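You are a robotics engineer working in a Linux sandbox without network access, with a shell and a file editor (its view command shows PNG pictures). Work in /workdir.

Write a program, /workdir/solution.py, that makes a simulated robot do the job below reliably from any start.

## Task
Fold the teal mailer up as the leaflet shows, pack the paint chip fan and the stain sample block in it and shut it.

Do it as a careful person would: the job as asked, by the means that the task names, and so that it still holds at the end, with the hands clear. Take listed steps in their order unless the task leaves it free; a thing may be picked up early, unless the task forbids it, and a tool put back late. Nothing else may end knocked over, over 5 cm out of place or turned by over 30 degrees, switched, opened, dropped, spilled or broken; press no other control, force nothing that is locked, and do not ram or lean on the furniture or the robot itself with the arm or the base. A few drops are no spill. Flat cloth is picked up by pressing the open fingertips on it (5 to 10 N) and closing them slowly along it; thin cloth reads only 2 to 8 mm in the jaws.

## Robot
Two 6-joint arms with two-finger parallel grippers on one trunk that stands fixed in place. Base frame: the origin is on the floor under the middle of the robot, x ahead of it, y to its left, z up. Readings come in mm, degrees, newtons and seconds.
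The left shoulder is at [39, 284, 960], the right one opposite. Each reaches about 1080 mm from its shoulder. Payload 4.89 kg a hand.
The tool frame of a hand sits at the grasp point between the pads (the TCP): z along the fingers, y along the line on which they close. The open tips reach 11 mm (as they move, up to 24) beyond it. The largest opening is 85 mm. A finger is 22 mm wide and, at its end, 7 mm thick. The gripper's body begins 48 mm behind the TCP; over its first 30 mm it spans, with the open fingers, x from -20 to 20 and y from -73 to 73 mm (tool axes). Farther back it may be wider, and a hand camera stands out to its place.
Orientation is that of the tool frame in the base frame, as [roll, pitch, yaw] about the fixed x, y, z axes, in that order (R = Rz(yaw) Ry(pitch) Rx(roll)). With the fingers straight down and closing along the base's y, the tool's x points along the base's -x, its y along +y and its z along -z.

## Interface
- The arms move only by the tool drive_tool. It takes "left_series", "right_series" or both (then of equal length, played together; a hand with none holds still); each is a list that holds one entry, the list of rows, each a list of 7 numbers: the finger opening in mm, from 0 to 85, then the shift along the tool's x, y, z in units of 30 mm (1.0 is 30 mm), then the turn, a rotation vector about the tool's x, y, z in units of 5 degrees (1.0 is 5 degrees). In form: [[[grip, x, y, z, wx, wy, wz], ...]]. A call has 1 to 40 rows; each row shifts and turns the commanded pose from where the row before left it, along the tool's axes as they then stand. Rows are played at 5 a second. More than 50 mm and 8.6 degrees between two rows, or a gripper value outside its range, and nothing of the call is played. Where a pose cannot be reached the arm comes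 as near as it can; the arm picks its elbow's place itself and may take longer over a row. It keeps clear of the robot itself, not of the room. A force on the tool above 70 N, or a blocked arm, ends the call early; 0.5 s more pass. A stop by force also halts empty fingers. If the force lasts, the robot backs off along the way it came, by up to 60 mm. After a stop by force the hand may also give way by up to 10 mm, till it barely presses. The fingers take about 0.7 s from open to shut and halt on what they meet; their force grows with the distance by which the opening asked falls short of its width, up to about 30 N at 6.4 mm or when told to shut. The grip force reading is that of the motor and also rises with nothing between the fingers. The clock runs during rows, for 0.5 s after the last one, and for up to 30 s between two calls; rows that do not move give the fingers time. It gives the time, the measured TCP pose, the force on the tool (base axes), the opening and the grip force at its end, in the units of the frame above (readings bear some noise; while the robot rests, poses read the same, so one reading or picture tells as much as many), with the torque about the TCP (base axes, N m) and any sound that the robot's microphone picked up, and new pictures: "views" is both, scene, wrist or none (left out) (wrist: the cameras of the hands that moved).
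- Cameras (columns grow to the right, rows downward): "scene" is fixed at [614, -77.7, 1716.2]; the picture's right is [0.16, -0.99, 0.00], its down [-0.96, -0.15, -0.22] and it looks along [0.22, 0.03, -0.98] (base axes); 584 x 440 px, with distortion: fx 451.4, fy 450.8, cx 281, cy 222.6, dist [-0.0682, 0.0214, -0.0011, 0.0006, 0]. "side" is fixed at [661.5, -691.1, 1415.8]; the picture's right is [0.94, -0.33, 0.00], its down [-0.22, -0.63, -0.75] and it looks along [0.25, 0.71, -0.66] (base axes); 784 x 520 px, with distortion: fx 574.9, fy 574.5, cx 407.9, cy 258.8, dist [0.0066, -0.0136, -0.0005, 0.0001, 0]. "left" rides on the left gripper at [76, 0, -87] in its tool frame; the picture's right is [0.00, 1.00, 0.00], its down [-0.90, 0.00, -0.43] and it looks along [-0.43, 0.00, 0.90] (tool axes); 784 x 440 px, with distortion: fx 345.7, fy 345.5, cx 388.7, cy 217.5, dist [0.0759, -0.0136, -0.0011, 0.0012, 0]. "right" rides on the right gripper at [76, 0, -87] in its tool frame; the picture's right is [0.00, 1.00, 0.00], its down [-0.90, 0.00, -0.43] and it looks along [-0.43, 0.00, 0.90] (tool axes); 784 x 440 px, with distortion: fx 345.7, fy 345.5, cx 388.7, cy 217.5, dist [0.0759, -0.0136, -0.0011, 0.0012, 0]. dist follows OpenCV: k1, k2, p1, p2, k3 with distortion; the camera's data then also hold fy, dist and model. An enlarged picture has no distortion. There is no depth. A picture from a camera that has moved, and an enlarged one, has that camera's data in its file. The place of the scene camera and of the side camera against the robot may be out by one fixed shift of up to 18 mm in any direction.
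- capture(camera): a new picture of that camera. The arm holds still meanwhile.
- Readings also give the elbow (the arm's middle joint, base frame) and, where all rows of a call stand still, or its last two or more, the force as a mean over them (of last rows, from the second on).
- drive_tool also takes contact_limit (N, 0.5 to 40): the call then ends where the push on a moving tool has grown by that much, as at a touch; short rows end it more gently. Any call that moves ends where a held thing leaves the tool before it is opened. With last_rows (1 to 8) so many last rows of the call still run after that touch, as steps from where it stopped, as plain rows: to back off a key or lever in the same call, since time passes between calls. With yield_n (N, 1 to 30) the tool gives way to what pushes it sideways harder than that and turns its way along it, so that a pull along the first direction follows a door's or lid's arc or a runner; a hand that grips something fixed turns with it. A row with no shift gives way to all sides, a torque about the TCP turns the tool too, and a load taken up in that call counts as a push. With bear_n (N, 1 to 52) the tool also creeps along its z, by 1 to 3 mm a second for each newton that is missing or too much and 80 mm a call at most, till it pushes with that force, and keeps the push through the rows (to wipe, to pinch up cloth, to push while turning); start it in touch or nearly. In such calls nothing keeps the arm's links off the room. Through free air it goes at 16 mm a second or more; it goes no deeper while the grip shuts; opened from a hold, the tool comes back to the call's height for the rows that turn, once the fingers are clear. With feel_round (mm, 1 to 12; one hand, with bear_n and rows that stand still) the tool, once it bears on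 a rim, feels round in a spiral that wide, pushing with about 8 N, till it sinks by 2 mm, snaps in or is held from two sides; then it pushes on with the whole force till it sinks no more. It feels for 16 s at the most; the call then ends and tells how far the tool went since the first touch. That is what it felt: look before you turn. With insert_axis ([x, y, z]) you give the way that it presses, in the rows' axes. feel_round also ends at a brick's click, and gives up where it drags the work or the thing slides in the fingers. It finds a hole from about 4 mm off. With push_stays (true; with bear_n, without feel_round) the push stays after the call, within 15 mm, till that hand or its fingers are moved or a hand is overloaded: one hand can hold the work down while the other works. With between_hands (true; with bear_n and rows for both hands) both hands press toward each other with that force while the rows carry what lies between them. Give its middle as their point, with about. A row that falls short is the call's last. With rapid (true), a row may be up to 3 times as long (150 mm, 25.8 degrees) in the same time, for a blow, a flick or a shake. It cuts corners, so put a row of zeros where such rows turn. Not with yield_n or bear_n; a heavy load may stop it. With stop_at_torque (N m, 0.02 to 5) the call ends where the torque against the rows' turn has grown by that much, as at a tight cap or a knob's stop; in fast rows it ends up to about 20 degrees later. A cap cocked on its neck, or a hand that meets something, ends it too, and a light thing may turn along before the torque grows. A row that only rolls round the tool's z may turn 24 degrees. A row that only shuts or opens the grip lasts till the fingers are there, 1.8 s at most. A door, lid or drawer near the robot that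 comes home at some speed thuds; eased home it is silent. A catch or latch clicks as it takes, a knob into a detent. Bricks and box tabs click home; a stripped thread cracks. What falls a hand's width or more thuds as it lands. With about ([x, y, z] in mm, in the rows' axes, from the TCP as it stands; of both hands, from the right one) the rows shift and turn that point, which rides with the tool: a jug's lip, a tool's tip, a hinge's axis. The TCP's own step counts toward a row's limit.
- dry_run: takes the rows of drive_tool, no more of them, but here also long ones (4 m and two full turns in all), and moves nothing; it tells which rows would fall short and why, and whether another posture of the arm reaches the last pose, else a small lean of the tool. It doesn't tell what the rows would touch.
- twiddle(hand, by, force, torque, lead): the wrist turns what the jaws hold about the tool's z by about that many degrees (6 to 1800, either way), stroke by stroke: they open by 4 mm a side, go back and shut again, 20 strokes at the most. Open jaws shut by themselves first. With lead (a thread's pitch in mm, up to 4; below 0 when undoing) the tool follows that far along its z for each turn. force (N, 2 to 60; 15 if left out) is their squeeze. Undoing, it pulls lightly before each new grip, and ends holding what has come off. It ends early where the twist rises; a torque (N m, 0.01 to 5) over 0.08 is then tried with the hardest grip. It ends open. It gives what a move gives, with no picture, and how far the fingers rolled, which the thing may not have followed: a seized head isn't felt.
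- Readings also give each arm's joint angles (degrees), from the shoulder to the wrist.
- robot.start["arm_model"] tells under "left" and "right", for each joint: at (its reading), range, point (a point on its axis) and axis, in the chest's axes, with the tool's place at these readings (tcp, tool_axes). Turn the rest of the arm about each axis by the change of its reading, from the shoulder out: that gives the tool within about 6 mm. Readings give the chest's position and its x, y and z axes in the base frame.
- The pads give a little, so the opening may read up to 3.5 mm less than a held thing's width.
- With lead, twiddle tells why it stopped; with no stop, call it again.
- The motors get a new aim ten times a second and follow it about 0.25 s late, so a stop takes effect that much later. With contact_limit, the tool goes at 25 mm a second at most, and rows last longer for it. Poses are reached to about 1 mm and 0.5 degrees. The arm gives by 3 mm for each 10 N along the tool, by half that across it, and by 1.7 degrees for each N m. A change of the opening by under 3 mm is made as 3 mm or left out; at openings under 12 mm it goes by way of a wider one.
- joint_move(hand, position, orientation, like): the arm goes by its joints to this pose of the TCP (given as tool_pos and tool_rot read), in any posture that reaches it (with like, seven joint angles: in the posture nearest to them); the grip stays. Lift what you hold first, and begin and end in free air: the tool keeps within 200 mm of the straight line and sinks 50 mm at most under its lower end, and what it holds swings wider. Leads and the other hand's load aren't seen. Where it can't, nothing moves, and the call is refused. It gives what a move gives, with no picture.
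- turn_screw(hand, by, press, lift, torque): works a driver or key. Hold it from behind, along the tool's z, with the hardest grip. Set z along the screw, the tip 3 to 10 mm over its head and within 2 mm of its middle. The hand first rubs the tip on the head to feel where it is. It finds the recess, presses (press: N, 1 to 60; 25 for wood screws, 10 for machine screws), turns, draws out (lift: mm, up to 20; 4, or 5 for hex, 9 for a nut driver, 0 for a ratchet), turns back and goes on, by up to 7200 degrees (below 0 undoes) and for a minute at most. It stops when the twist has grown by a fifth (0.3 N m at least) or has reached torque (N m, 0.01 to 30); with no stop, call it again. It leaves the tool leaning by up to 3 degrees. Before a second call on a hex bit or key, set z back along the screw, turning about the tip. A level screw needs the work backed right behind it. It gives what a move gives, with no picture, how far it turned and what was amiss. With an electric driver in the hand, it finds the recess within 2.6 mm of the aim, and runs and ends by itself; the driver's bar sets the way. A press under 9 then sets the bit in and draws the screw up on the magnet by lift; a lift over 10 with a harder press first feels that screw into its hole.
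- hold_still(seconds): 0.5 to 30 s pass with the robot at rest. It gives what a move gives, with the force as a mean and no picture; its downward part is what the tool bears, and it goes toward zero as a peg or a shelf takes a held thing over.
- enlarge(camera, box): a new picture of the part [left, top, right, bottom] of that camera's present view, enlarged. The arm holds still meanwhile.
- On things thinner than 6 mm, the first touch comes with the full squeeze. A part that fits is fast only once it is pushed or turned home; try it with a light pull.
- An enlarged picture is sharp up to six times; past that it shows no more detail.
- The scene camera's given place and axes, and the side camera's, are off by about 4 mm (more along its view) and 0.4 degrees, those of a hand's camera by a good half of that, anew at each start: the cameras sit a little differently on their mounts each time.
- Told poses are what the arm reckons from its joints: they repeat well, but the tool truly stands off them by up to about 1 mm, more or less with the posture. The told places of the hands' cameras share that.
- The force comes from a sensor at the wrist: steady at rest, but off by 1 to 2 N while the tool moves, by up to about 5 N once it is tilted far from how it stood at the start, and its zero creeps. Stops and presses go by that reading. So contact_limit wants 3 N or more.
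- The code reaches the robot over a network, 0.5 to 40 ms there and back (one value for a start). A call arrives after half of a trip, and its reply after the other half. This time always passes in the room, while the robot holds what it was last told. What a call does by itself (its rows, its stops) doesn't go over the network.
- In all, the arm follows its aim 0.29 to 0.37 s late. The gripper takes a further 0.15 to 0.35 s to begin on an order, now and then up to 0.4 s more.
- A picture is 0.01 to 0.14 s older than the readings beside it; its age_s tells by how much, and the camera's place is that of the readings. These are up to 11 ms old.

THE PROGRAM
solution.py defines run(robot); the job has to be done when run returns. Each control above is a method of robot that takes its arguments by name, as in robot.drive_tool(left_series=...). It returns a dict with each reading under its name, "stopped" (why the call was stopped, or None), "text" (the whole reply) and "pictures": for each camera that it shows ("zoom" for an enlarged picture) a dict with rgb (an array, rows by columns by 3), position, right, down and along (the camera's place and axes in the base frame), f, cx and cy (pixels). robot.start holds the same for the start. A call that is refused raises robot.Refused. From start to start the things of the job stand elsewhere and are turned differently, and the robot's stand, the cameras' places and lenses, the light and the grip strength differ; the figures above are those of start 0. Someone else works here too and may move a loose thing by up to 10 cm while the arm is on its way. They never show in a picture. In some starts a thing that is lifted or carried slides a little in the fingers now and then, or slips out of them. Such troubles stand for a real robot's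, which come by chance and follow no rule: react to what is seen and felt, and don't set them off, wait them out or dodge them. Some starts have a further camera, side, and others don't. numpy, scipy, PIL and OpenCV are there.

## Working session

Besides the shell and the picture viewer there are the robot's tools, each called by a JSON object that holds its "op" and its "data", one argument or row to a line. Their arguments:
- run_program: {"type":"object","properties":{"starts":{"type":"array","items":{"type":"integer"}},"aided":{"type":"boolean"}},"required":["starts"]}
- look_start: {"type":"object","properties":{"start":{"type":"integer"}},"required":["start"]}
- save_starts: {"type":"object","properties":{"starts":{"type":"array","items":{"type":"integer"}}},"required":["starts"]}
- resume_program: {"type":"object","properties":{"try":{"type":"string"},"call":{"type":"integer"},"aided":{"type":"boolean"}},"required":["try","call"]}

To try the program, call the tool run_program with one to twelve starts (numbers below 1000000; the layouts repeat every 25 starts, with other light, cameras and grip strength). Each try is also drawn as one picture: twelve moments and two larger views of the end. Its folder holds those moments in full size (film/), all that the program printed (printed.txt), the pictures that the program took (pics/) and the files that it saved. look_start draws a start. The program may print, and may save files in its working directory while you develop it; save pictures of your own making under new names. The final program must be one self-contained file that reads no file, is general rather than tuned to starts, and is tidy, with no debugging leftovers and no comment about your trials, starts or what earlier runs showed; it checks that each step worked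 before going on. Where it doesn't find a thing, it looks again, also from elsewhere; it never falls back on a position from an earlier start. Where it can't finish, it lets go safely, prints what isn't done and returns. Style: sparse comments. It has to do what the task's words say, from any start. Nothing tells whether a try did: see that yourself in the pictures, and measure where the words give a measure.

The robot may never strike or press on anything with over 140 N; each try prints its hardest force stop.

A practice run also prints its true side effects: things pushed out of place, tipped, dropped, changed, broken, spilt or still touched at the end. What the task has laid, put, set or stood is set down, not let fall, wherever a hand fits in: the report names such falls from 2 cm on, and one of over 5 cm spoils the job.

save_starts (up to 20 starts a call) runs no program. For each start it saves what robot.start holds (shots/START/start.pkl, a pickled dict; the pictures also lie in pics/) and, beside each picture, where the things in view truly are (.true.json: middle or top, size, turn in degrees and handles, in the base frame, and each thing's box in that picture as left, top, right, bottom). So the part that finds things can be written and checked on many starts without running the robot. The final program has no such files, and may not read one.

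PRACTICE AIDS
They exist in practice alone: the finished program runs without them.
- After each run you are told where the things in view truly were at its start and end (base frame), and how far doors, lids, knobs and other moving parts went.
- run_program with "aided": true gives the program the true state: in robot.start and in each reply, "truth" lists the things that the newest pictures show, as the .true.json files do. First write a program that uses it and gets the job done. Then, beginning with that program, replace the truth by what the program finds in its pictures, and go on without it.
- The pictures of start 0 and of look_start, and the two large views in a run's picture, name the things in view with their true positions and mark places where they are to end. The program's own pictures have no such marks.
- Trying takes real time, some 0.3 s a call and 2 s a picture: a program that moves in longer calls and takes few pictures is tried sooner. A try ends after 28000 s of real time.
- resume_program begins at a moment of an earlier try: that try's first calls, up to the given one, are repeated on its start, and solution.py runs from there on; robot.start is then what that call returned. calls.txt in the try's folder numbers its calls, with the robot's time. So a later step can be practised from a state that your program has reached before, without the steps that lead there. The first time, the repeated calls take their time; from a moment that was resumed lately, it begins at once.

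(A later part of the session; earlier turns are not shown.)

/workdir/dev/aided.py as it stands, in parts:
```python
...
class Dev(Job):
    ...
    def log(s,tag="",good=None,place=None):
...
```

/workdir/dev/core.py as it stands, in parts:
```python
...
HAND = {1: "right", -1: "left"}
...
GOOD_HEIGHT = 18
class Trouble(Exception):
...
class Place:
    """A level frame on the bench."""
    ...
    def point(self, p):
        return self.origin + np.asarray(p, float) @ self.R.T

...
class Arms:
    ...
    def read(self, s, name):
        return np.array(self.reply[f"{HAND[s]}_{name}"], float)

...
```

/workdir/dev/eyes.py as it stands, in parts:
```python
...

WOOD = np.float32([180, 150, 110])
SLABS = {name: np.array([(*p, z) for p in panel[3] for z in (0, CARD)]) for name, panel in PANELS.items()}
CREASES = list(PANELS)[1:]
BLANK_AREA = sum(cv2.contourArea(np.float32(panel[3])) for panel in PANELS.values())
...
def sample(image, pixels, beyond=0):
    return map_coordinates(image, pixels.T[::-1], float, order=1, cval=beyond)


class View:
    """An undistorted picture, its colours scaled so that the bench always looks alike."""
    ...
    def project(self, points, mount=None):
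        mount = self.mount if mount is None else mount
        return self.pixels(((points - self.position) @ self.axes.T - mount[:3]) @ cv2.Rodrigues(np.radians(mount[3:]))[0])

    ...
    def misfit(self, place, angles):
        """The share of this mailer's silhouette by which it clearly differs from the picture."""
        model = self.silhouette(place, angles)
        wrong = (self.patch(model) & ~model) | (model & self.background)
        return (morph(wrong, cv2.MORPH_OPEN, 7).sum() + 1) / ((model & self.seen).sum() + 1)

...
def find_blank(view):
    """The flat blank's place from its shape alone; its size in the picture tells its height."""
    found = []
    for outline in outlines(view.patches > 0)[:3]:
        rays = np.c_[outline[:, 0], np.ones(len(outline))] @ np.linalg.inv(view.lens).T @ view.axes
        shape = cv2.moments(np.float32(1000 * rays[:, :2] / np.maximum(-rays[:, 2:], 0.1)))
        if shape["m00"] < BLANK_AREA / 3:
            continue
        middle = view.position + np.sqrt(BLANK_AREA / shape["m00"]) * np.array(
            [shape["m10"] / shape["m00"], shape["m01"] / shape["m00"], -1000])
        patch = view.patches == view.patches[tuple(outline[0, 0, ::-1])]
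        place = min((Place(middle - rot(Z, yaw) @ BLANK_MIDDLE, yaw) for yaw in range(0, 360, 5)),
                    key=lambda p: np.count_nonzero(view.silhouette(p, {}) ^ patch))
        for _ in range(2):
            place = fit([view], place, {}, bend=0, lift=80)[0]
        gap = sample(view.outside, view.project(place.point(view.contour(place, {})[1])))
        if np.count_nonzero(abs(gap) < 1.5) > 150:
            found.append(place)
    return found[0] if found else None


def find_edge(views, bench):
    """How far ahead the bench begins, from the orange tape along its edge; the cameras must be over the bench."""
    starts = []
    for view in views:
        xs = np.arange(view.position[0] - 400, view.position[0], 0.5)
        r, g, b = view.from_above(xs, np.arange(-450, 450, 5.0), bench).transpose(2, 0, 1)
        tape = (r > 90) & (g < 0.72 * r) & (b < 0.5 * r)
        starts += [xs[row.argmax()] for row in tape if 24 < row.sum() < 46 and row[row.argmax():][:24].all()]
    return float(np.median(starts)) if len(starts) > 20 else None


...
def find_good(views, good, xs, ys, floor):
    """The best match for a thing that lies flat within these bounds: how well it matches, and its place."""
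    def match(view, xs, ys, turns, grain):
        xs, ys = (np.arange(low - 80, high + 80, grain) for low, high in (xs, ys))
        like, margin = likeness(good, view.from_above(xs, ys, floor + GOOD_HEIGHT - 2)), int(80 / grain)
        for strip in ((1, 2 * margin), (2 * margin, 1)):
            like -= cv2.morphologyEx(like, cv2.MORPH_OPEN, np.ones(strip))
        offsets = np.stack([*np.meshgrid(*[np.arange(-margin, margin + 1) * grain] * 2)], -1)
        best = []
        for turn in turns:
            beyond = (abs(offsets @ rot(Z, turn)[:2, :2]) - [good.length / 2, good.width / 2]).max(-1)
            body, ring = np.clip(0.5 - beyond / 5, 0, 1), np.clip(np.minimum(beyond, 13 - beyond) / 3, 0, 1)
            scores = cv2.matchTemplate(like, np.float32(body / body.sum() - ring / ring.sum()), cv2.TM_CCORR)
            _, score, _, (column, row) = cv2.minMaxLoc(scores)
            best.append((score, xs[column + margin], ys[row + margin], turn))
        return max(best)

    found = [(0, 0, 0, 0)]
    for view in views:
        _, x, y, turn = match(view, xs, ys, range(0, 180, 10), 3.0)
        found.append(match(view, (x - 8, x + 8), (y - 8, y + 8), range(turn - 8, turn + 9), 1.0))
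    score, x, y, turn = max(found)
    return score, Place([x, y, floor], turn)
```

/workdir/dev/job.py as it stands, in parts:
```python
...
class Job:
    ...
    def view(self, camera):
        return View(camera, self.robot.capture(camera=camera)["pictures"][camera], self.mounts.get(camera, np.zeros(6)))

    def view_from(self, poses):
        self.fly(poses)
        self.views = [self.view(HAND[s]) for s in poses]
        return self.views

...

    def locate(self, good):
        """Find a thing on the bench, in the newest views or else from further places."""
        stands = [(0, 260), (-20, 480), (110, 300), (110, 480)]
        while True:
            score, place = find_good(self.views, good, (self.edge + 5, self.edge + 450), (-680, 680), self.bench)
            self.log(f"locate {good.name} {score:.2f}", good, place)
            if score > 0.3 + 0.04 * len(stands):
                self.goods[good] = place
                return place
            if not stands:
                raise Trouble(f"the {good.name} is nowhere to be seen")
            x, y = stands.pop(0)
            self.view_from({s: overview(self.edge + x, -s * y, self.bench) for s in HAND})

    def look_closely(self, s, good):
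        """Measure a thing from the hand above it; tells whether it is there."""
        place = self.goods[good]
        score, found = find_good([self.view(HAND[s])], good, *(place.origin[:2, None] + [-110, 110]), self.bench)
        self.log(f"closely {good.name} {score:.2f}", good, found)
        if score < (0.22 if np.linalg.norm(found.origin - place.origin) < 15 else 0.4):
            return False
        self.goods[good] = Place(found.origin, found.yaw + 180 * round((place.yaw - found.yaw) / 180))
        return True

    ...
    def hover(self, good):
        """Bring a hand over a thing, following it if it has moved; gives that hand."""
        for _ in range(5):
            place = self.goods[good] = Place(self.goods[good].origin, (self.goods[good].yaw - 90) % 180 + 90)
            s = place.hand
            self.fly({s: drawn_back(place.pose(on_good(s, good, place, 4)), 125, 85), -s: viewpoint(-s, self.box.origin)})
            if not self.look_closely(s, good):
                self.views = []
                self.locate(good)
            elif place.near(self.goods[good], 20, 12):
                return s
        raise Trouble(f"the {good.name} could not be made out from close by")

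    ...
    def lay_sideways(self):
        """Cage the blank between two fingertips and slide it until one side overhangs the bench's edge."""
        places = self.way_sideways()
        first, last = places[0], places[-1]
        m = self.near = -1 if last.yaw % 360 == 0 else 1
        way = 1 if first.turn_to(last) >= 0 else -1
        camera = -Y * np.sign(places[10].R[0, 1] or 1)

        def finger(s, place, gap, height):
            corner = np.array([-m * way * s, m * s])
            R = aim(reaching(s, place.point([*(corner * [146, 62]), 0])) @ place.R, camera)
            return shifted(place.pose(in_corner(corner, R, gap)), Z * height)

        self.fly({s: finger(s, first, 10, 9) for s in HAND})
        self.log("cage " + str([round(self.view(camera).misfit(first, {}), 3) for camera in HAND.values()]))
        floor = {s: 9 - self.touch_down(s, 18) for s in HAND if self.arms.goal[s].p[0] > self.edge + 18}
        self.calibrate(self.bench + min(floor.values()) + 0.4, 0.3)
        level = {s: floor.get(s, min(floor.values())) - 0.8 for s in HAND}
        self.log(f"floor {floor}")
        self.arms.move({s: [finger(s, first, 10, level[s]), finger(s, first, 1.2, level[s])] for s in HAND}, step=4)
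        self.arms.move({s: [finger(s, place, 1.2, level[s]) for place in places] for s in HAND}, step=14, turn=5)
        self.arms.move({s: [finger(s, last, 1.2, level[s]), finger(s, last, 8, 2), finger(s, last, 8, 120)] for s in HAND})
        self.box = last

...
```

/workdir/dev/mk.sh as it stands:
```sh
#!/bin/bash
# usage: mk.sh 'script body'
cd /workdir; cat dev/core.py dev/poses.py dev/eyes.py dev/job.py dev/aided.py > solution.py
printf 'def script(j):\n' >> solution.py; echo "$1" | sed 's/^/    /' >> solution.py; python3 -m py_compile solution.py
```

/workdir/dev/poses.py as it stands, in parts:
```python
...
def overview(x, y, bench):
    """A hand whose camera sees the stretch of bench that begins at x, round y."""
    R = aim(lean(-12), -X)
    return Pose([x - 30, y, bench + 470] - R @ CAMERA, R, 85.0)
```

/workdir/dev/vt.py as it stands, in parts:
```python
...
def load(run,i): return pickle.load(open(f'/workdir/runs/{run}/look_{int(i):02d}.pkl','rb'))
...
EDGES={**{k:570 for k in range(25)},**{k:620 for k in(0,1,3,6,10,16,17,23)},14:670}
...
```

{"op": "run_program", "data": {
  "starts": [1,5,14,20],
  "aided": true
}}

```text
start 1: the program ran to its end; ended at 95 s after 43 calls; force stops 0; side effects: none; picture: runs/034_start1/film.png
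truly, at the start (base frame, mm): teal mailer middle [735.0, 26.0, 723.0], turned -120.0 degrees; paint chip fan middle [960.0, 214.0, 731.0], turned 24.0 degrees; teal mailer inside top [738.0, 24.0, 725.0], turned -120.0 degrees; stain sample block middle [702.0, -297.0, 731.0], turned 110.0 degrees; teal mailer left front ear middle [719.0, 164.0, 723.0], turned to -0.0 degrees (shut 90.0, open 0.0); teal mailer left inner wall middle [830.0, 195.0, 723.0], turned to -0.0 degrees (shut 90.0, open 0.0); teal mailer left wall top middle [813.0, 165.0, 723.0], turned to -0.0 degrees (shut 90.0, open 0.0); teal mailer left outer wall middle [796.0, 135.0, 723.0], turned to -0.0 degrees (shut 90.0, open 0.0); teal mailer right inner wall middle [639.0, -143.0, 723.0], turned to -0.0 degrees (shut 90.0, open 0.0); teal mailer front wall middle [663.0, 67.0, 723.0], turned to 0.0 degrees (shut 90.0, open 0.0); teal mailer right wall top middle [656.0, -113.0, 723.0], turned to -0.0 degrees (shut 90.0, open 0.0); teal mailer left back ear middle [861.0, 84.0, 723.0], turned to 0.0 degrees (shut 90.0, open 0.0); teal mailer right front ear middle [608.0, -32.0, 723.0], turned to -0.0 degrees (shut 90.0, open 0.0); teal mailer right outer wall middle [673.0, -83.0, 723.0], turned to -0.0 degrees (shut 90.0, open 0.0); teal mailer right back ear middle [750.0, -112.0, 723.0], turned to 0.0 degrees (shut 90.0, open 0.0); teal mailer back wall middle [807.0, -15.0, 723.0], turned to -0.0 degrees (shut 90.0, open 0.0)
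truly, at the end (base frame, mm): teal mailer middle [674.0, 0.0, 724.0], turned -180.0 degrees; paint chip fan middle [912.0, 330.0, 731.0], turned 0.0 degrees; teal mailer inside top [674.0, -4.0, 725.0], turned -180.0 degrees; stain sample block middle [749.0, -349.0, 731.0], turned 179.0 degrees; teal mailer tuck flap middle [675.0, -242.0, 724.0], turned to 0.0 degrees (shut 90.0, open 0.0); teal mailer lid middle [675.0, -165.0, 724.0], turned to 0.0 degrees (shut 90.0, open 0.0); teal mailer right lid wing middle [569.0, -165.0, 724.0], turned to 0.0 degrees (shut 90.0, open 0.0); teal mailer left lid wing middle [780.0, -164.0, 724.0], turned to 0.0 degrees (shut 90.0, open 0.0); teal mailer back wall middle [674.0, -83.0, 724.0], turned to -0.0 degrees (shut 90.0, open 0.0); teal mailer front wall middle [673.0, 83.0, 724.0], turned to 0.0 degrees (shut 90.0, open 0.0); teal mailer right back ear middle [562.0, -82.0, 724.0], turned to 0.0 degrees (shut 90.0, open 0.0); teal mailer right front ear middle [561.0, 81.0, 724.0], turned to 0.0 degrees (shut 90.0, open 0.0); teal mailer left front ear middle [786.0, 82.0, 724.0], turned to -0.0 degrees (shut 90.0, open 0.0); teal mailer left back ear middle [787.0, -81.0, 724.0], turned to 0.0 degrees (shut 90.0, open 0.0); teal mailer right outer wall middle [549.0, -1.0, 723.0], turned to -0.9 degrees (shut 90.0, open 0.0); teal mailer right wall top middle [514.0, -1.0, 723.0], turned to 0.0 degrees (shut 90.0, open 0.0)
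truly, parts that move: teal mailer left front ear turns from 90 (shut) to 0 (open) degrees: -0 at the start, -0 to -0 on the way, -0 at the end; teal mailer left inner wall turns from 90 (shut) to 0 (open) degrees: -0 at the start, -0 to -0 on the way, 0 at the end; teal mailer left wall top turns from 90 (shut) to 0 (open) degrees: -0 at the start, -0 to -0 on the way, 0 at the end; teal mailer left outer wall turns from 90 (shut) to 0 (open) degrees: -0 at the start, -0 to -0 on the way, -0 at the end; teal mailer right inner wall turns from 90 (shut) to 0 (open) degrees: -0 at the start, -0 to -0 on the way, 0 at the end; teal mailer front wall turns from 90 (shut) to 0 (open) degrees: 0 at the start, 0 to 0 on the way, 0 at the end; teal mailer right wall top turns from 90 (shut) to 0 (open) degrees: -0 at the start, -0 to -0 on the way, 0 at the end; teal mailer left back ear turns from 90 (shut) to 0 (open) degrees: 0 at the start, 0 to 0 on the way, 0 at the end
TROUBLE slide the blank to the edge stop

start 5: the program ran to its end; ended at 98 s after 44 calls; force stops 0; side effects: none; picture: runs/034_start5/film.png
truly, at the start (base frame, mm): teal mailer middle [856.0, 154.0, 723.0], turned 114.0 degrees; paint chip fan middle [834.0, 437.0, 731.0], turned 104.0 degrees; teal mailer inside top [852.0, 153.0, 725.0], turned 114.0 degrees; stain sample block middle [739.0, -215.0, 731.0], turned 164.0 degrees; teal mailer right inner wall middle [777.0, 331.0, 723.0], turned to -0.0 degrees (shut 90.0, open 0.0); teal mailer left lid wing middle [749.0, -8.0, 723.0], turned to 0.0 degrees (shut 90.0, open 0.0); teal mailer right wall top middle [791.0, 300.0, 723.0], turned to -0.0 degrees (shut 90.0, open 0.0); teal mailer right back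 ear middle [736.0, 224.0, 723.0], turned to 0.0 degrees (shut 90.0, open 0.0); teal mailer tuck flap middle [635.0, 56.0, 723.0], turned to -0.0 degrees (shut 90.0, open 0.0); teal mailer right lid wing middle [663.0, 184.0, 723.0], turned to 0.0 degrees (shut 90.0, open 0.0); teal mailer right outer wall middle [805.0, 269.0, 723.0], turned to -0.0 degrees (shut 90.0, open 0.0); teal mailer left back ear middle [827.0, 18.0, 723.0], turned to 0.0 degrees (shut 90.0, open 0.0); teal mailer lid middle [706.0, 87.0, 723.0], turned to -0.0 degrees (shut 90.0, open 0.0)
truly, at the end (base frame, mm): teal mailer middle [624.0, 2.0, 724.0], turned -180.0 degrees; paint chip fan middle [822.0, 429.0, 731.0], turned -180.0 degrees; teal mailer inside top [624.0, -2.0, 725.0], turned -180.0 degrees; stain sample block middle [781.0, -329.0, 731.0], turned -180.0 degrees; teal mailer tuck flap middle [626.0, -240.0, 724.0], turned to 0.0 degrees (shut 90.0, open 0.0); teal mailer lid middle [625.0, -162.0, 723.0], turned to 0.0 degrees (shut 90.0, open 0.0); teal mailer right lid wing middle [520.0, -163.0, 724.0], turned to 0.0 degrees (shut 90.0, open 0.0); teal mailer left lid wing middle [730.0, -162.0, 724.0], turned to 0.0 degrees (shut 90.0, open 0.0); teal mailer front wall middle [624.0, 85.0, 724.0], turned to 0.0 degrees (shut 90.0, open 0.0); teal mailer back wall middle [625.0, -81.0, 724.0], turned to -0.0 degrees (shut 90.0, open 0.0); teal mailer right front ear middle [511.0, 83.0, 723.0], turned to -0.1 degrees (shut 90.0, open 0.0); teal mailer right back ear middle [512.0, -80.0, 724.0], turned to 0.0 degrees (shut 90.0, open 0.0); teal mailer left front ear middle [737.0, 84.0, 724.0], turned to 0.0 degrees (shut 90.0, open 0.0); teal mailer left back ear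 middle [737.0, -79.0, 724.0], turned to 0.0 degrees (shut 90.0, open 0.0); teal mailer right outer wall middle [499.0, 2.0, 723.0], turned to -1.3 degrees (shut 90.0, open 0.0); teal mailer right wall top middle [465.0, 1.0, 722.0], turned to 0.0 degrees (shut 90.0, open 0.0)
truly, parts that move: teal mailer right inner wall turns from 90 (shut) to 0 (open) degrees: -0 at the start, -0 to -0 on the way, 0 at the end; teal mailer left lid wing turns from 90 (shut) to 0 (open) degrees: 0 at the start, 0 to 0 on the way, 0 at the end; teal mailer right wall top turns from 90 (shut) to 0 (open) degrees: -0 at the start, -0 to -0 on the way, 0 at the end; teal mailer right back ear turns from 90 (shut) to 0 (open) degrees: 0 at the start, 0 to 0 on the way, 0 at the end; teal mailer tuck flap turns from 90 (shut) to 0 (open) degrees: -0 at the start, -0 to -0 on the way, 0 at the end; teal mailer right lid wing turns from 90 (shut) to 0 (open) degrees: 0 at the start, 0 to 0 on the way, 0 at the end; teal mailer right outer wall turns from 90 (shut) to 0 (open) degrees: -0 at the start, -1.3 to -0 on the way, -1.3 at the end; teal mailer left back ear turns from 90 (shut) to 0 (open) degrees: 0 at the start, 0 to 0 on the way, 0 at the end
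TROUBLE slide the blank to the edge stop

start 14: the program ran to its end; ended at 66 s after 32 calls; force stops 0; side effects: none; picture: runs/034_start14/film.png
truly, at the start (base frame, mm): teal mailer middle [779.0, 8.0, 723.0], turned -65.0 degrees; paint chip fan middle [899.0, 325.0, 731.0], turned 25.0 degrees; teal mailer inside top [783.0, 10.0, 725.0], turned -65.0 degrees; stain sample block middle [771.0, -309.0, 731.0], turned -180.0 degrees; teal mailer left inner wall middle [697.0, 184.0, 723.0], turned to -0.0 degrees (shut 90.0, open 0.0); teal mailer left wall top middle [711.0, 153.0, 723.0], turned to -0.0 degrees (shut 90.0, open 0.0); teal mailer right front ear middle [753.0, -128.0, 723.0], turned to -0.0 degrees (shut 90.0, open 0.0); teal mailer left outer wall middle [726.0, 121.0, 723.0], turned to -0.0 degrees (shut 90.0, open 0.0); teal mailer left front ear middle [658.0, 76.0, 723.0], turned to -0.0 degrees (shut 90.0, open 0.0); teal mailer front wall middle [704.0, -27.0, 723.0], turned to 0.0 degrees (shut 90.0, open 0.0); teal mailer right wall top middle [847.0, -137.0, 723.0], turned to -0.0 degrees (shut 90.0, open 0.0); teal mailer right outer wall middle [832.0, -105.0, 723.0], turned to -0.0 degrees (shut 90.0, open 0.0); teal mailer right inner wall middle [861.0, -168.0, 723.0], turned to -0.0 degrees (shut 90.0, open 0.0); teal mailer left back ear middle [805.0, 145.0, 723.0], turned to 0.0 degrees (shut 90.0, open 0.0); teal mailer left lid wing middle [884.0, 173.0, 723.0], turned to 0.0 degrees (shut 90.0, open 0.0); teal mailer right back ear middle [901.0, -59.0, 723.0], turned to 0.0 degrees (shut 90.0, open 0.0)
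truly, at the end (base frame, mm): teal mailer middle [723.0, 0.0, 724.0], turned 0.0 degrees; paint chip fan middle [922.0, 330.0, 731.0], turned 0.0 degrees; teal mailer inside top [723.0, 4.0, 725.0], turned 0.0 degrees; stain sample block middle [771.0, -309.0, 731.0], turned -180.0 degrees; teal mailer tuck flap middle [725.0, 242.0, 723.0], turned to 0.0 degrees (shut 90.0, open 0.0); teal mailer lid middle [724.0, 165.0, 723.0], turned to 0.0 degrees (shut 90.0, open 0.0); teal mailer left lid wing middle [619.0, 165.0, 724.0], turned to 0.0 degrees (shut 90.0, open 0.0); teal mailer right lid wing middle [829.0, 164.0, 724.0], turned to 0.0 degrees (shut 90.0, open 0.0); teal mailer back wall middle [724.0, 84.0, 724.0], turned to -0.0 degrees (shut 90.0, open 0.0); teal mailer front wall middle [723.0, -82.0, 724.0], turned to 0.0 degrees (shut 90.0, open 0.0); teal mailer left back ear middle [611.0, 83.0, 724.0], turned to 0.0 degrees (shut 90.0, open 0.0); teal mailer left front ear middle [610.0, -81.0, 724.0], turned to 0.0 degrees (shut 90.0, open 0.0); teal mailer right back ear middle [836.0, 81.0, 724.0], turned to 0.0 degrees (shut 90.0, open 0.0); teal mailer right front ear middle [836.0, -82.0, 724.0], turned to -0.0 degrees (shut 90.0, open 0.0); teal mailer left outer wall middle [598.0, 1.0, 723.0], turned to -1.0 degrees (shut 90.0, open 0.0); teal mailer left wall top middle [564.0, 1.0, 722.0], turned to 0.0 degrees (shut 90.0, open 0.0)
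truly, parts that move: teal mailer left inner wall turns from 90 (shut) to 0 (open) degrees: -0 at the start, -0 to -0 on the way, 0 at the end; teal mailer left wall top turns from 90 (shut) to 0 (open) degrees: -0 at the start, -0 to -0 on the way, 0 at the end; teal mailer right front ear turns from 90 (shut) to 0 (open) degrees: -0 at the start, -0 to -0 on the way, -0 at the end; teal mailer left outer wall turns from 90 (shut) to 0 (open) degrees: -0 at the start, -1 to -0 on the way, -1 at the end; teal mailer left front ear turns from 90 (shut) to 0 (open) degrees: -0 at the start, -0 to -0 on the way, 0 at the end; teal mailer front wall turns from 90 (shut) to 0 (open) degrees: 0 at the start, 0 to 0 on the way, 0 at the end; teal mailer right wall top turns from 90 (shut) to 0 (open) degrees: -0 at the start, -0 to -0 on the way, 0 at the end; teal mailer right outer wall turns from 90 (shut) to 0 (open) degrees: -0 at the start, -0 to -0 on the way, -0 at the end
TROUBLE slide the blank to the edge stop

start 20: the program ran to its end; ended at 102 s after 49 calls; force stops 0; side effects: none; picture: runs/034_start20/film.png
truly, at the start (base frame, mm): teal mailer middle [795.0, 136.0, 723.0], turned -53.0 degrees; paint chip fan middle [808.0, 362.0, 731.0], turned -151.0 degrees; teal mailer inside top [798.0, 139.0, 725.0], turned -53.0 degrees; stain sample block middle [777.0, -148.0, 731.0], turned 149.0 degrees; teal mailer left inner wall middle [679.0, 292.0, 723.0], turned to -0.0 degrees (shut 90.0, open 0.0); teal mailer left wall top middle [699.0, 264.0, 723.0], turned to -0.0 degrees (shut 90.0, open 0.0); teal mailer right front ear middle [797.0, -3.0, 723.0], turned to -0.0 degrees (shut 90.0, open 0.0); teal mailer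 left front ear middle [662.0, 178.0, 723.0], turned to -0.0 degrees (shut 90.0, open 0.0); teal mailer left outer wall middle [720.0, 237.0, 723.0], turned to -0.0 degrees (shut 90.0, open 0.0); teal mailer front wall middle [729.0, 87.0, 723.0], turned to 0.0 degrees (shut 90.0, open 0.0); teal mailer left back ear middle [793.0, 275.0, 723.0], turned to 0.0 degrees (shut 90.0, open 0.0); teal mailer right outer wall middle [870.0, 36.0, 723.0], turned to -0.0 degrees (shut 90.0, open 0.0); teal mailer right wall top middle [891.0, 8.0, 723.0], turned to -0.0 degrees (shut 90.0, open 0.0); teal mailer right inner wall middle [911.0, -19.0, 723.0], turned to -0.0 degrees (shut 90.0, open 0.0)
truly, at the end (base frame, mm): teal mailer middle [625.0, 2.0, 724.0], turned 1.0 degrees; paint chip fan middle [825.0, 430.0, 731.0], turned -180.0 degrees; teal mailer inside top [624.0, 6.0, 725.0], turned 1.0 degrees; stain sample block middle [783.0, -331.0, 731.0], turned -180.0 degrees; teal mailer tuck flap middle [621.0, 244.0, 724.0], turned to 0.0 degrees (shut 90.0, open 0.0); teal mailer lid middle [622.0, 167.0, 723.0], turned to 0.0 degrees (shut 90.0, open 0.0); teal mailer left lid wing middle [517.0, 165.0, 724.0], turned to 0.0 degrees (shut 90.0, open 0.0); teal mailer right lid wing middle [727.0, 168.0, 724.0], turned to 0.0 degrees (shut 90.0, open 0.0); teal mailer back wall middle [623.0, 85.0, 724.0], turned to -0.0 degrees (shut 90.0, open 0.0); teal mailer front wall middle [626.0, -80.0, 724.0], turned to -0.0 degrees (shut 90.0, open 0.0); teal mailer left back ear middle [511.0, 82.0, 723.0], turned to -0.1 degrees (shut 90.0, open 0.0); teal mailer left front ear middle [513.0, -81.0, 724.0], turned to 0.0 degrees (shut 90.0, open 0.0); teal mailer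 right back ear middle [736.0, 85.0, 724.0], turned to 0.0 degrees (shut 90.0, open 0.0); teal mailer right front ear middle [738.0, -78.0, 724.0], turned to -0.0 degrees (shut 90.0, open 0.0); teal mailer left outer wall middle [500.0, 1.0, 723.0], turned to -1.5 degrees (shut 90.0, open 0.0); teal mailer left wall top middle [465.0, 0.0, 722.0], turned to 0.0 degrees (shut 90.0, open 0.0)
truly, parts that move: teal mailer left inner wall turns from 90 (shut) to 0 (open) degrees: -0 at the start, -0 to -0 on the way, 0 at the end; teal mailer left wall top turns from 90 (shut) to 0 (open) degrees: -0 at the start, -0 to -0 on the way, 0 at the end; teal mailer right front ear turns from 90 (shut) to 0 (open) degrees: -0 at the start, -0 to -0 on the way, -0 at the end; teal mailer left front ear turns from 90 (shut) to 0 (open) degrees: -0 at the start, -0 to -0 on the way, 0 at the end; teal mailer left outer wall turns from 90 (shut) to 0 (open) degrees: -0 at the start, -1.5 to -0 on the way, -1.5 at the end; teal mailer front wall turns from 90 (shut) to 0 (open) degrees: 0 at the start, 0 to 0 on the way, -0 at the end; teal mailer left back ear turns from 90 (shut) to 0 (open) degrees: 0 at the start, -0.1 to 0 on the way, -0.1 at the end; teal mailer right outer wall turns from 90 (shut) to 0 (open) degrees: -0 at the start, -0 to -0 on the way, 0 at the end
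TROUBLE slide the blank to the edge stop
```

```bash
cd /workdir; for d in runs/034*; do echo $d; cat $d/log.txt; done
```

```text
runs/034_start1
  cal z -1.6 err [-0.7  1.4] {'left': array([-1.6, -0.3,  3.3,  0. ,  0. , -0.1]), 'right': array([ 0.8, -0.4,  2.4,  0.1, -0.1, -0.3])}
[7 t11] survey bench -1.6 edge 622.7|[ 1 -1] -0 
[7 t11] locate paint chip fan 0.55 err [-2.  1.] 0
[9 t17] closely paint chip fan 0.60 err [ 0. -1.] 0
  (13) paint chip fan went 127 to z13
  (14) paint chip fan went 13 to z0
[18 t35] == move the paint chip fan aside (off [0 0] 0; )|[ 1 -1] -0 
[18 t35] locate paint chip fan 0.28 err [-0. -5.] 3
[21 t41] locate paint chip fan 0.54 err [-2.  0.] 1
[21 t41] locate stain sample block 0.73 err [-1. -2.] 0
[23 t47] closely stain sample block 0.74 err [-4. -2.] 0
  (27) stain sample block went 70 to z13
  (28) stain sample block went 13 to z0
[32 t66] == move the stain sample block aside (off [0 0] -0; )|[ 1 -1] -0 
[32 t66] locate stain sample block 0.73 err [ -4. -25.] -9
[35 t74] cage [np.float64(0.002), np.float64(0.0)]|[ 1 -1] -0 
  cal z -0.5 err [-0.5  0.9] {'left': array([-1.1, -0.6,  2. ,  0. ,  0. , -0.1]), 'right': array([ 0.1, -0.8,  1.2,  0.1, -0. , -0.3])}
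[37 t77] floor {1: np.float64(3.3999999999999773), -1: np.float64(1.2999999999999545)}|[ 1 -1] -0 
[43 t95] == slide the blank to the edge (off [-3  0] 0; )|[1 0] -0 
TROUBLE slide the blank to the edge stop
runs/034_start14
  cal z -0.6 err [1.6 1. ] {'left': array([-1.9, -0.4,  0.3,  0. , -0.1,  0.1]), 'right': array([-0.4,  1. ,  0.9, -0. ,  0. , -0.2])}
[7 t11] survey bench -0.6 edge 672.0|[-2 -1] -0 
[7 t11] locate paint chip fan 0.49 err [-2. -1.] 0
[9 t17] closely paint chip fan 0.58 err [-0. -1.] 0
  (13) paint chip fan went 27 to z13
  (14) paint chip fan went 13 to z0
[18 t36] == move the paint chip fan aside (off [0 0] 0; )|[-1 -1] -0 
[18 t36] locate paint chip fan 0.28 err [-1. -8.] 2
[21 t41] locate paint chip fan 0.49 err [-1. -2.] 0
[21 t41] locate stain sample block 0.73 err [-2.  0.] 0
[24 t45] cage [np.float64(0.0), np.float64(0.0)]|[-1 -1] -0 
  cal z -0.4 err [1.6 0.9] {'left': array([-1.7, -0.5,  0.1,  0. , -0.1,  0.1]), 'right': array([-0.5,  0.9,  0.6, -0. ,  0. , -0.1])}
[26 t49] floor {1: np.float64(0.0), -1: np.float64(0.7000000000000455)}|[-1 -1] -0 
[32 t66] == slide the blank to the edge (off [3 0] -0; )|[-2  0] -0 
TROUBLE slide the blank to the edge stop
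runs/034_start20
  cal z 1.8 err [0.4 0.5] {'left': array([-0.1,  0.7, -1.6, -0.2, -0. , -0.3]), 'right': array([ 1.6,  0.8, -0. ,  0.1, -0.2, -0.2])}
[7 t11] survey bench 1.8 edge 573.6|[0 0] -0 
[7 t11] locate paint chip fan 0.45 err [2. 1.] 0
[10 t14] locate paint chip fan 0.46 err [2. 1.] 0
[12 t20] closely paint chip fan 0.58 err [1. 1.] 0
  (16) paint chip fan went 71 to z13
  (17) paint chip fan went 13 to z0
[21 t38] == move the paint chip fan aside (off [0 0] -0; )|[0 0] -0 
[21 t38] locate paint chip fan 0.45 err [ 0. 13.] 0
[24 t44] locate paint chip fan 0.48 err [2. 3.] 0
[24 t44] locate stain sample block 0.64 err [1. 2.] 1
[26 t49] closely stain sample block 0.70 err [ 0. -1.] 0
  (30) stain sample block went 184 to z15
  (31) stain sample block went 15 to z0
[35 t69] == move the stain sample block aside (off [0 0] -0; )|[0 0] -0 
[35 t69] locate stain sample block 0.12 err [ -40. -712.] -21
[38 t75] locate stain sample block 0.68 err [ 1. -2.] 0
[41 t80] cage [np.float64(0.0), np.float64(0.0)]|[0 0] -0 
  cal z 0.4 err [1.2 0.8] {'left': array([-0.8,  0.9, -0.3, -0.1,  0. , -0.4]), 'right': array([ 1.7,  1. ,  2. ,  0.1, -0.1, -0.3])}
[43 t84] floor {1: np.float64(-2.2999999999999545), -1: np.float64(-1.7999999999999545)}|[0 0] -0 
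[49 t102] == slide the blank to the edge (off [2 2] 1; )|[-1  0] -0 
TROUBLE slide the blank to the edge stop
runs/034_start5
  cal z -2.1 err [-1.2 -1.4] {'left': array([-1.7, -0.8, -1.6, -0. , -0. , -0.1]), 'right': array([ 2. ,  0.3,  1.6,  0.1,  0.1, -0.2])}
[7 t11] survey bench -2.1 edge 573.4|[1 1] 0 
[7 t11] locate paint chip fan 0.53 err [-3.  2.] 0
[9 t17] closely paint chip fan 0.63 err [-1.  2.] 0
  (13) paint chip fan went 19 to z14
  (14) paint chip fan went 14 to z0
[18 t37] == move the paint chip fan aside (off [0 0] 0; )|[1 2] 0 
[18 t37] locate paint chip fan 0.41 err [20.  2.] -2
[21 t42] locate paint chip fan 0.50 err [1. 3.] 0
[21 t42] locate stain sample block 0.66 err [-2.  1.] 0
[23 t48] closely stain sample block 0.69 err [-2. -1.] 0
  (27) stain sample block went 123 to z14
  (28) stain sample block went 14 to z0
[32 t66] == move the stain sample block aside (off [0 0] -0; )|[1 2] 0 
[32 t66] locate stain sample block 0.58 err [  2. -37.] 10
[35 t74] cage [np.float64(0.0), np.float64(0.0)]|[1 2] 0 
  cal z -0.3 err [-0.5 -0.6] {'left': array([-1.1, -0.9, -3.6, -0. ,  0. , -0.2]), 'right': array([ 1.4, -0.7, -0.9,  0. ,  0.1, -0. ])}
[37 t77] floor {1: np.float64(3.1000000000000227), -1: np.float64(2.0)}|[1 2] 0 
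[44 t98] == slide the blank to the edge (off [-2 -1] 0; )|[ 1 -1] -0 
TROUBLE slide the blank to the edge stop
```

```bash
cd /workdir; python3 - <<'E'
e=open('dev/eyes.py').read()
e=e.replace('''        starts += [xs[row.argmax()] for row in tape if 24 < row.sum() < 46 and row[row.argmax():][:24].all()]
    return float(np.median(starts)) if len(starts) > 20 else None''','''        middles += [xs[row].mean() for row in tape if 20 < row.sum() < 46 and np.ptp(xs[row]) < 24]
    return float(np.median(middles)) - TAPE / 2 if len(middles) > 20 else None''').replace("    starts = []\n    for view in views:\n        xs = np.arange(view","    middles = []\n    for view in views:\n        xs = np.arange(view").replace("WOOD = np.float32([180, 150, 110])\n","WOOD = np.float32([180, 150, 110])\nTAPE = 17\n")
e=e.replace('''        found.append(match(view, (x - 8, x + 8), (y - 8, y + 8), range(turn - 8, turn + 9), 1.0))
    score, x, y, turn = max(found)
    return score, Place([x, y, floor], turn)''','''        score, x, y, turn = match(view, (x - 8, x + 8), (y - 8, y + 8), range(turn - 8, turn + 9), 1.0)
        place = Place([x, y, floor], turn)
        corners = [(a * (good.length / 2 + 4), b * (good.width / 2 + 4), GOOD_HEIGHT) for a in (-1, 0, 1) for b in (-1, 1)]
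        found.append((score * (1 if sample(view.seen, view.project(place.point(corners))).all() else 0.4), place))
    return max(found, key=lambda pair: pair[0])''').replace("    found = [(0, 0, 0, 0)]\n","    found = []\n")
open('dev/eyes.py','w').write(e)
j=open('dev/job.py').read()
a=j.index('    def locate'); b=j.index('    def look_closely')
j=j[:a]+'''    def locate(self, good):
        """Find a thing on the bench, from further places if need be."""
        for x, y, enough in ((0, 260, 0.38), (-20, 480, 0.34), (110, 300, 0.3), (110, 480, 0.28), (0, 260, 0.25)):
            views = self.view_from({s: overview(self.edge + x, -s * y, self.bench) for s in HAND})
            score, place = find_good(views, good, (self.edge + 5, self.edge + 450), (-680, 680), self.bench)
            self.log(f"locate {good.name} {score:.2f}", good, place)
            if score > enough:
                self.goods[good] = place
                return place
        raise Trouble(f"the {good.name} is nowhere to be seen")

'''+j[b:]
j=j.replace("                self.views = []\n","")
j=j.replace('''        self.log("cage " + str([round(self.view(camera).misfit(first, {}), 3) for camera in HAND.values()]))
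''','''        if max(self.view(camera).misfit(first, {}) for camera in HAND.values()) > 0.05:
            raise Trouble("the blank is not where it was seen")
''')
open('dev/job.py','w').write(j)
E
cat >> dev/vt.py <<'E'
def vload(run,i):
    d=pickle.load(open(f'/workdir/runs/{run}/view_{int(i):02d}.pkl','rb')); return d,View(d['camera'],d['pic'],d['mount'])
E
cat > dev/t5.py <<'E'
exec(open('/workdir/dev/vt.py').read())
for k in(1,5,14,20):
    run=f'034_start{k}'; st=pickle.load(open(sorted(glob.glob(f'/workdir/runs/{run}/state*'))[-1],'rb')); V=[vload(run,i)[1] for i in(2,3)]
    for v in V: v.mount=st['mounts'][v.camera]
    print(k,find_edge(V,st['bench'])-EDGES[k],[round(find_edge([v],st['bench'])-EDGES[k],1) for v in V])
E
python3 dev/t5.py; dev/mk.sh "j.do()"
```

```text
1 3.9500000000000455 [4.2, 3.2]
5 4.150000000000091 [3.9, 4.8]
14 3.650000000000091 [3.9, 3.2]
20 5.350000000000023 [5.4, 5.2]
```

{"op": "run_program", "data": {
  "starts": [9,22],
  "aided": true
}}

```text
start 9: the program ran to its end; ended at 460 s after 196 calls; force stops 0; side effects: none; picture: runs/035_start9/film.png
truly, at the start (base frame, mm): teal mailer middle [749.0, -24.0, 723.0], turned -73.0 degrees; paint chip fan middle [683.0, 342.0, 731.0], turned 108.0 degrees; teal mailer inside top [752.0, -22.0, 725.0], turned -73.0 degrees; stain sample block middle [940.0, -289.0, 731.0], turned 67.0 degrees; teal mailer left inner wall middle [692.0, 162.0, 723.0], turned to -0.0 degrees (shut 90.0, open 0.0); teal mailer left wall top middle [702.0, 129.0, 723.0], turned to -0.0 degrees (shut 90.0, open 0.0); teal mailer left outer wall middle [712.0, 96.0, 723.0], turned to -0.0 degrees (shut 90.0, open 0.0); teal mailer left front ear middle [638.0,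 60.0, 723.0], turned to -0.0 degrees (shut 90.0, open 0.0); teal mailer left back ear middle [794.0, 108.0, 723.0], turned to 0.0 degrees (shut 90.0, open 0.0); teal mailer right front ear middle [703.0, -155.0, 723.0], turned to -0.0 degrees (shut 90.0, open 0.0); teal mailer front wall middle [669.0, -48.0, 723.0], turned to 0.0 degrees (shut 90.0, open 0.0); teal mailer left lid wing middle [875.0, 125.0, 723.0], turned to 0.0 degrees (shut 90.0, open 0.0); teal mailer right outer wall middle [785.0, -143.0, 723.0], turned to -0.0 degrees (shut 90.0, open 0.0); teal mailer right wall top middle [795.0, -177.0, 723.0], turned to -0.0 degrees (shut 90.0, open 0.0); teal mailer right inner wall middle [805.0, -209.0, 723.0], turned to -0.0 degrees (shut 90.0, open 0.0); teal mailer back wall middle [828.0, 0.0, 723.0], turned to -0.0 degrees (shut 90.0, open 0.0)
truly, at the end (base frame, mm): teal mailer middle [585.0, 1.0, 724.0], turned -80.0 degrees; paint chip fan middle [704.0, 349.0, 731.0], turned -180.0 degrees; teal mailer inside top [589.0, 2.0, 725.0], turned -80.0 degrees; stain sample block middle [940.0, -289.0, 731.0], turned 67.0 degrees; teal mailer left lid wing middle [675.0, 125.0, 818.0], turned to 8.0 degrees (shut 90.0, open 0.0); teal mailer right inner wall middle [606.0, -112.0, 787.0], turned to 73.3 degrees (shut 90.0, open 0.0); teal mailer right wall top middle [611.0, -138.0, 768.0], turned to 36.2 degrees (shut 90.0, open 0.0); teal mailer left inner wall middle [550.0, 192.0, 724.0], turned to 0.6 degrees (shut 90.0, open 0.0); teal mailer left wall top middle [557.0, 159.0, 724.0], turned to 0.8 degrees (shut 90.0, open 0.0); teal mailer left back ear middle [628.0, 124.0, 751.0], turned to 0.2 degrees (shut 90.0, open 0.0); teal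 mailer right front ear middle [526.0, -107.0, 750.0], turned to 75.0 degrees (shut 90.0, open 0.0); teal mailer right outer wall middle [607.0, -114.0, 744.0], turned to 40.9 degrees (shut 90.0, open 0.0); teal mailer right lid wing middle [716.0, -82.0, 816.0], turned to 0.0 degrees (shut 90.0, open 0.0); teal mailer left outer wall middle [563.0, 124.0, 724.0], turned to -0.0 degrees (shut 90.0, open 0.0); teal mailer right back ear middle [649.0, -89.0, 759.0], turned to 63.7 degrees (shut 90.0, open 0.0); teal mailer left front ear middle [485.0, 97.0, 728.0], turned to 0.2 degrees (shut 90.0, open 0.0)
truly, parts that move: teal mailer left inner wall turns from 90 (shut) to 0 (open) degrees: -0 at the start, -0 to 0.7 on the way, 0.6 at the end; teal mailer left wall top turns from 90 (shut) to 0 (open) degrees: -0 at the start, -0 to 0.9 on the way, 0.8 at the end; teal mailer left outer wall turns from 90 (shut) to 0 (open) degrees: -0 at the start, -0.9 to 1.1 on the way, -0 at the end; teal mailer left front ear turns from 90 (shut) to 0 (open) degrees: -0 at the start, -0 to 0.2 on the way, 0.2 at the end; teal mailer left back ear turns from 90 (shut) to 0 (open) degrees: 0 at the start, -12.4 to 3.9 on the way, 0.2 at the end; teal mailer right front ear turns from 90 (shut) to 0 (open) degrees: -0 at the start, -0 to 127.8 on the way, 75 at the end; teal mailer front wall turns from 90 (shut) to 0 (open) degrees: 0 at the start, -11.6 to 128.2 on the way, 8.7 at the end; teal mailer left lid wing turns from 90 (shut) to 0 (open) degrees: 0 at the start, 0 to 29.4 on the way, 8 at the end
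TROUBLE roll the right wall it did not stay as it should

start 22: the program ran to its end; ended at 728 s after 270 calls; force stops 0; side effects: none; picture: runs/035_start22/film.png
truly, at the start (base frame, mm): teal mailer middle [814.0, 236.0, 723.0], turned -52.0 degrees; paint chip fan middle [725.0, 543.0, 731.0], turned 0.0 degrees; teal mailer inside top [817.0, 238.0, 725.0], turned -52.0 degrees; stain sample block middle [830.0, -197.0, 731.0], turned 59.0 degrees; teal mailer left inner wall middle [694.0, 388.0, 723.0], turned to -0.0 degrees (shut 90.0, open 0.0); teal mailer left wall top middle [715.0, 361.0, 723.0], turned to -0.0 degrees (shut 90.0, open 0.0); teal mailer left front ear middle [680.0, 274.0, 723.0], turned to -0.0 degrees (shut 90.0, open 0.0); teal mailer left outer wall middle [736.0, 334.0, 723.0], turned to -0.0 degrees (shut 90.0, open 0.0); teal mailer left back ear middle [808.0, 375.0, 723.0], turned to 0.0 degrees (shut 90.0, open 0.0); teal mailer front wall middle [749.0, 184.0, 723.0], turned to 0.0 degrees (shut 90.0, open 0.0)
truly, at the end (base frame, mm): teal mailer middle [678.0, -1.0, 723.0], turned -91.0 degrees; paint chip fan middle [676.0, 0.0, 734.0], turned 90.0 degrees; stain sample block middle [675.0, 3.0, 751.0], turned 89.0 degrees; teal mailer left wall top middle [680.0, 90.0, 786.0], turned to 93.2 degrees (shut 90.0, open 0.0); teal mailer right wall top middle [676.0, -91.0, 786.0], turned to 92.9 degrees (shut 90.0, open 0.0); teal mailer left outer wall middle [680.0, 93.0, 755.0], turned to 89.6 degrees (shut 90.0, open 0.0); teal mailer left front ear middle [650.0, 90.0, 754.0], turned to 89.4 degrees (shut 90.0, open 0.0); teal mailer left lid wing middle [681.0, 82.0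, 761.0], turned to 89.0 degrees (shut 90.0, open 0.0); teal mailer left inner wall middle [679.0, 86.0, 755.0], turned to 86.1 degrees (shut 90.0, open 0.0); teal mailer right outer wall middle [676.0, -94.0, 755.0], turned to 89.6 degrees (shut 90.0, open 0.0); teal mailer left back ear middle [708.0, 89.0, 753.0], turned to 89.5 degrees (shut 90.0, open 0.0); teal mailer right lid wing middle [678.0, -83.0, 761.0], turned to 89.0 degrees (shut 90.0, open 0.0); teal mailer right front ear middle [647.0, -90.0, 754.0], turned to 89.4 degrees (shut 90.0, open 0.0); teal mailer right inner wall middle [676.0, -87.0, 756.0], turned to 86.4 degrees (shut 90.0, open 0.0); teal mailer right back ear middle [704.0, -91.0, 753.0], turned to 89.5 degrees (shut 90.0, open 0.0); teal mailer lid middle [678.0, -1.0, 784.0], turned to 91.5 degrees (shut 90.0, open 0.0)
truly, parts that move: teal mailer left inner wall turns from 90 (shut) to 0 (open) degrees: -0 at the start, -0.9 to 106 on the way, 86.1 at the end; teal mailer left wall top turns from 90 (shut) to 0 (open) degrees: -0 at the start, -0.8 to 99.3 on the way, 93.2 at the end; teal mailer left front ear turns from 90 (shut) to 0 (open) degrees: -0 at the start, -0 to 168.1 on the way, 89.4 at the end; teal mailer left outer wall turns from 90 (shut) to 0 (open) degrees: -0 at the start, -1.4 to 90.4 on the way, 89.6 at the end; teal mailer left back ear turns from 90 (shut) to 0 (open) degrees: 0 at the start, -13.2 to 172 on the way, 89.5 at the end; teal mailer front wall turns from 90 (shut) to 0 (open) degrees: 0 at the start, 0 to 131.6 on the way, 89.3 at the end; teal mailer left lid wing turns from 90 (shut) to 0 (open) degrees: 0 at the start, -0.2 to 172 on the way, 89 at the end; teal mailer right front ear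 turns from 90 (shut) to 0 (open) degrees: -0 at the start, -0 to 128.9 on the way, 89.4 at the end
DONE
```

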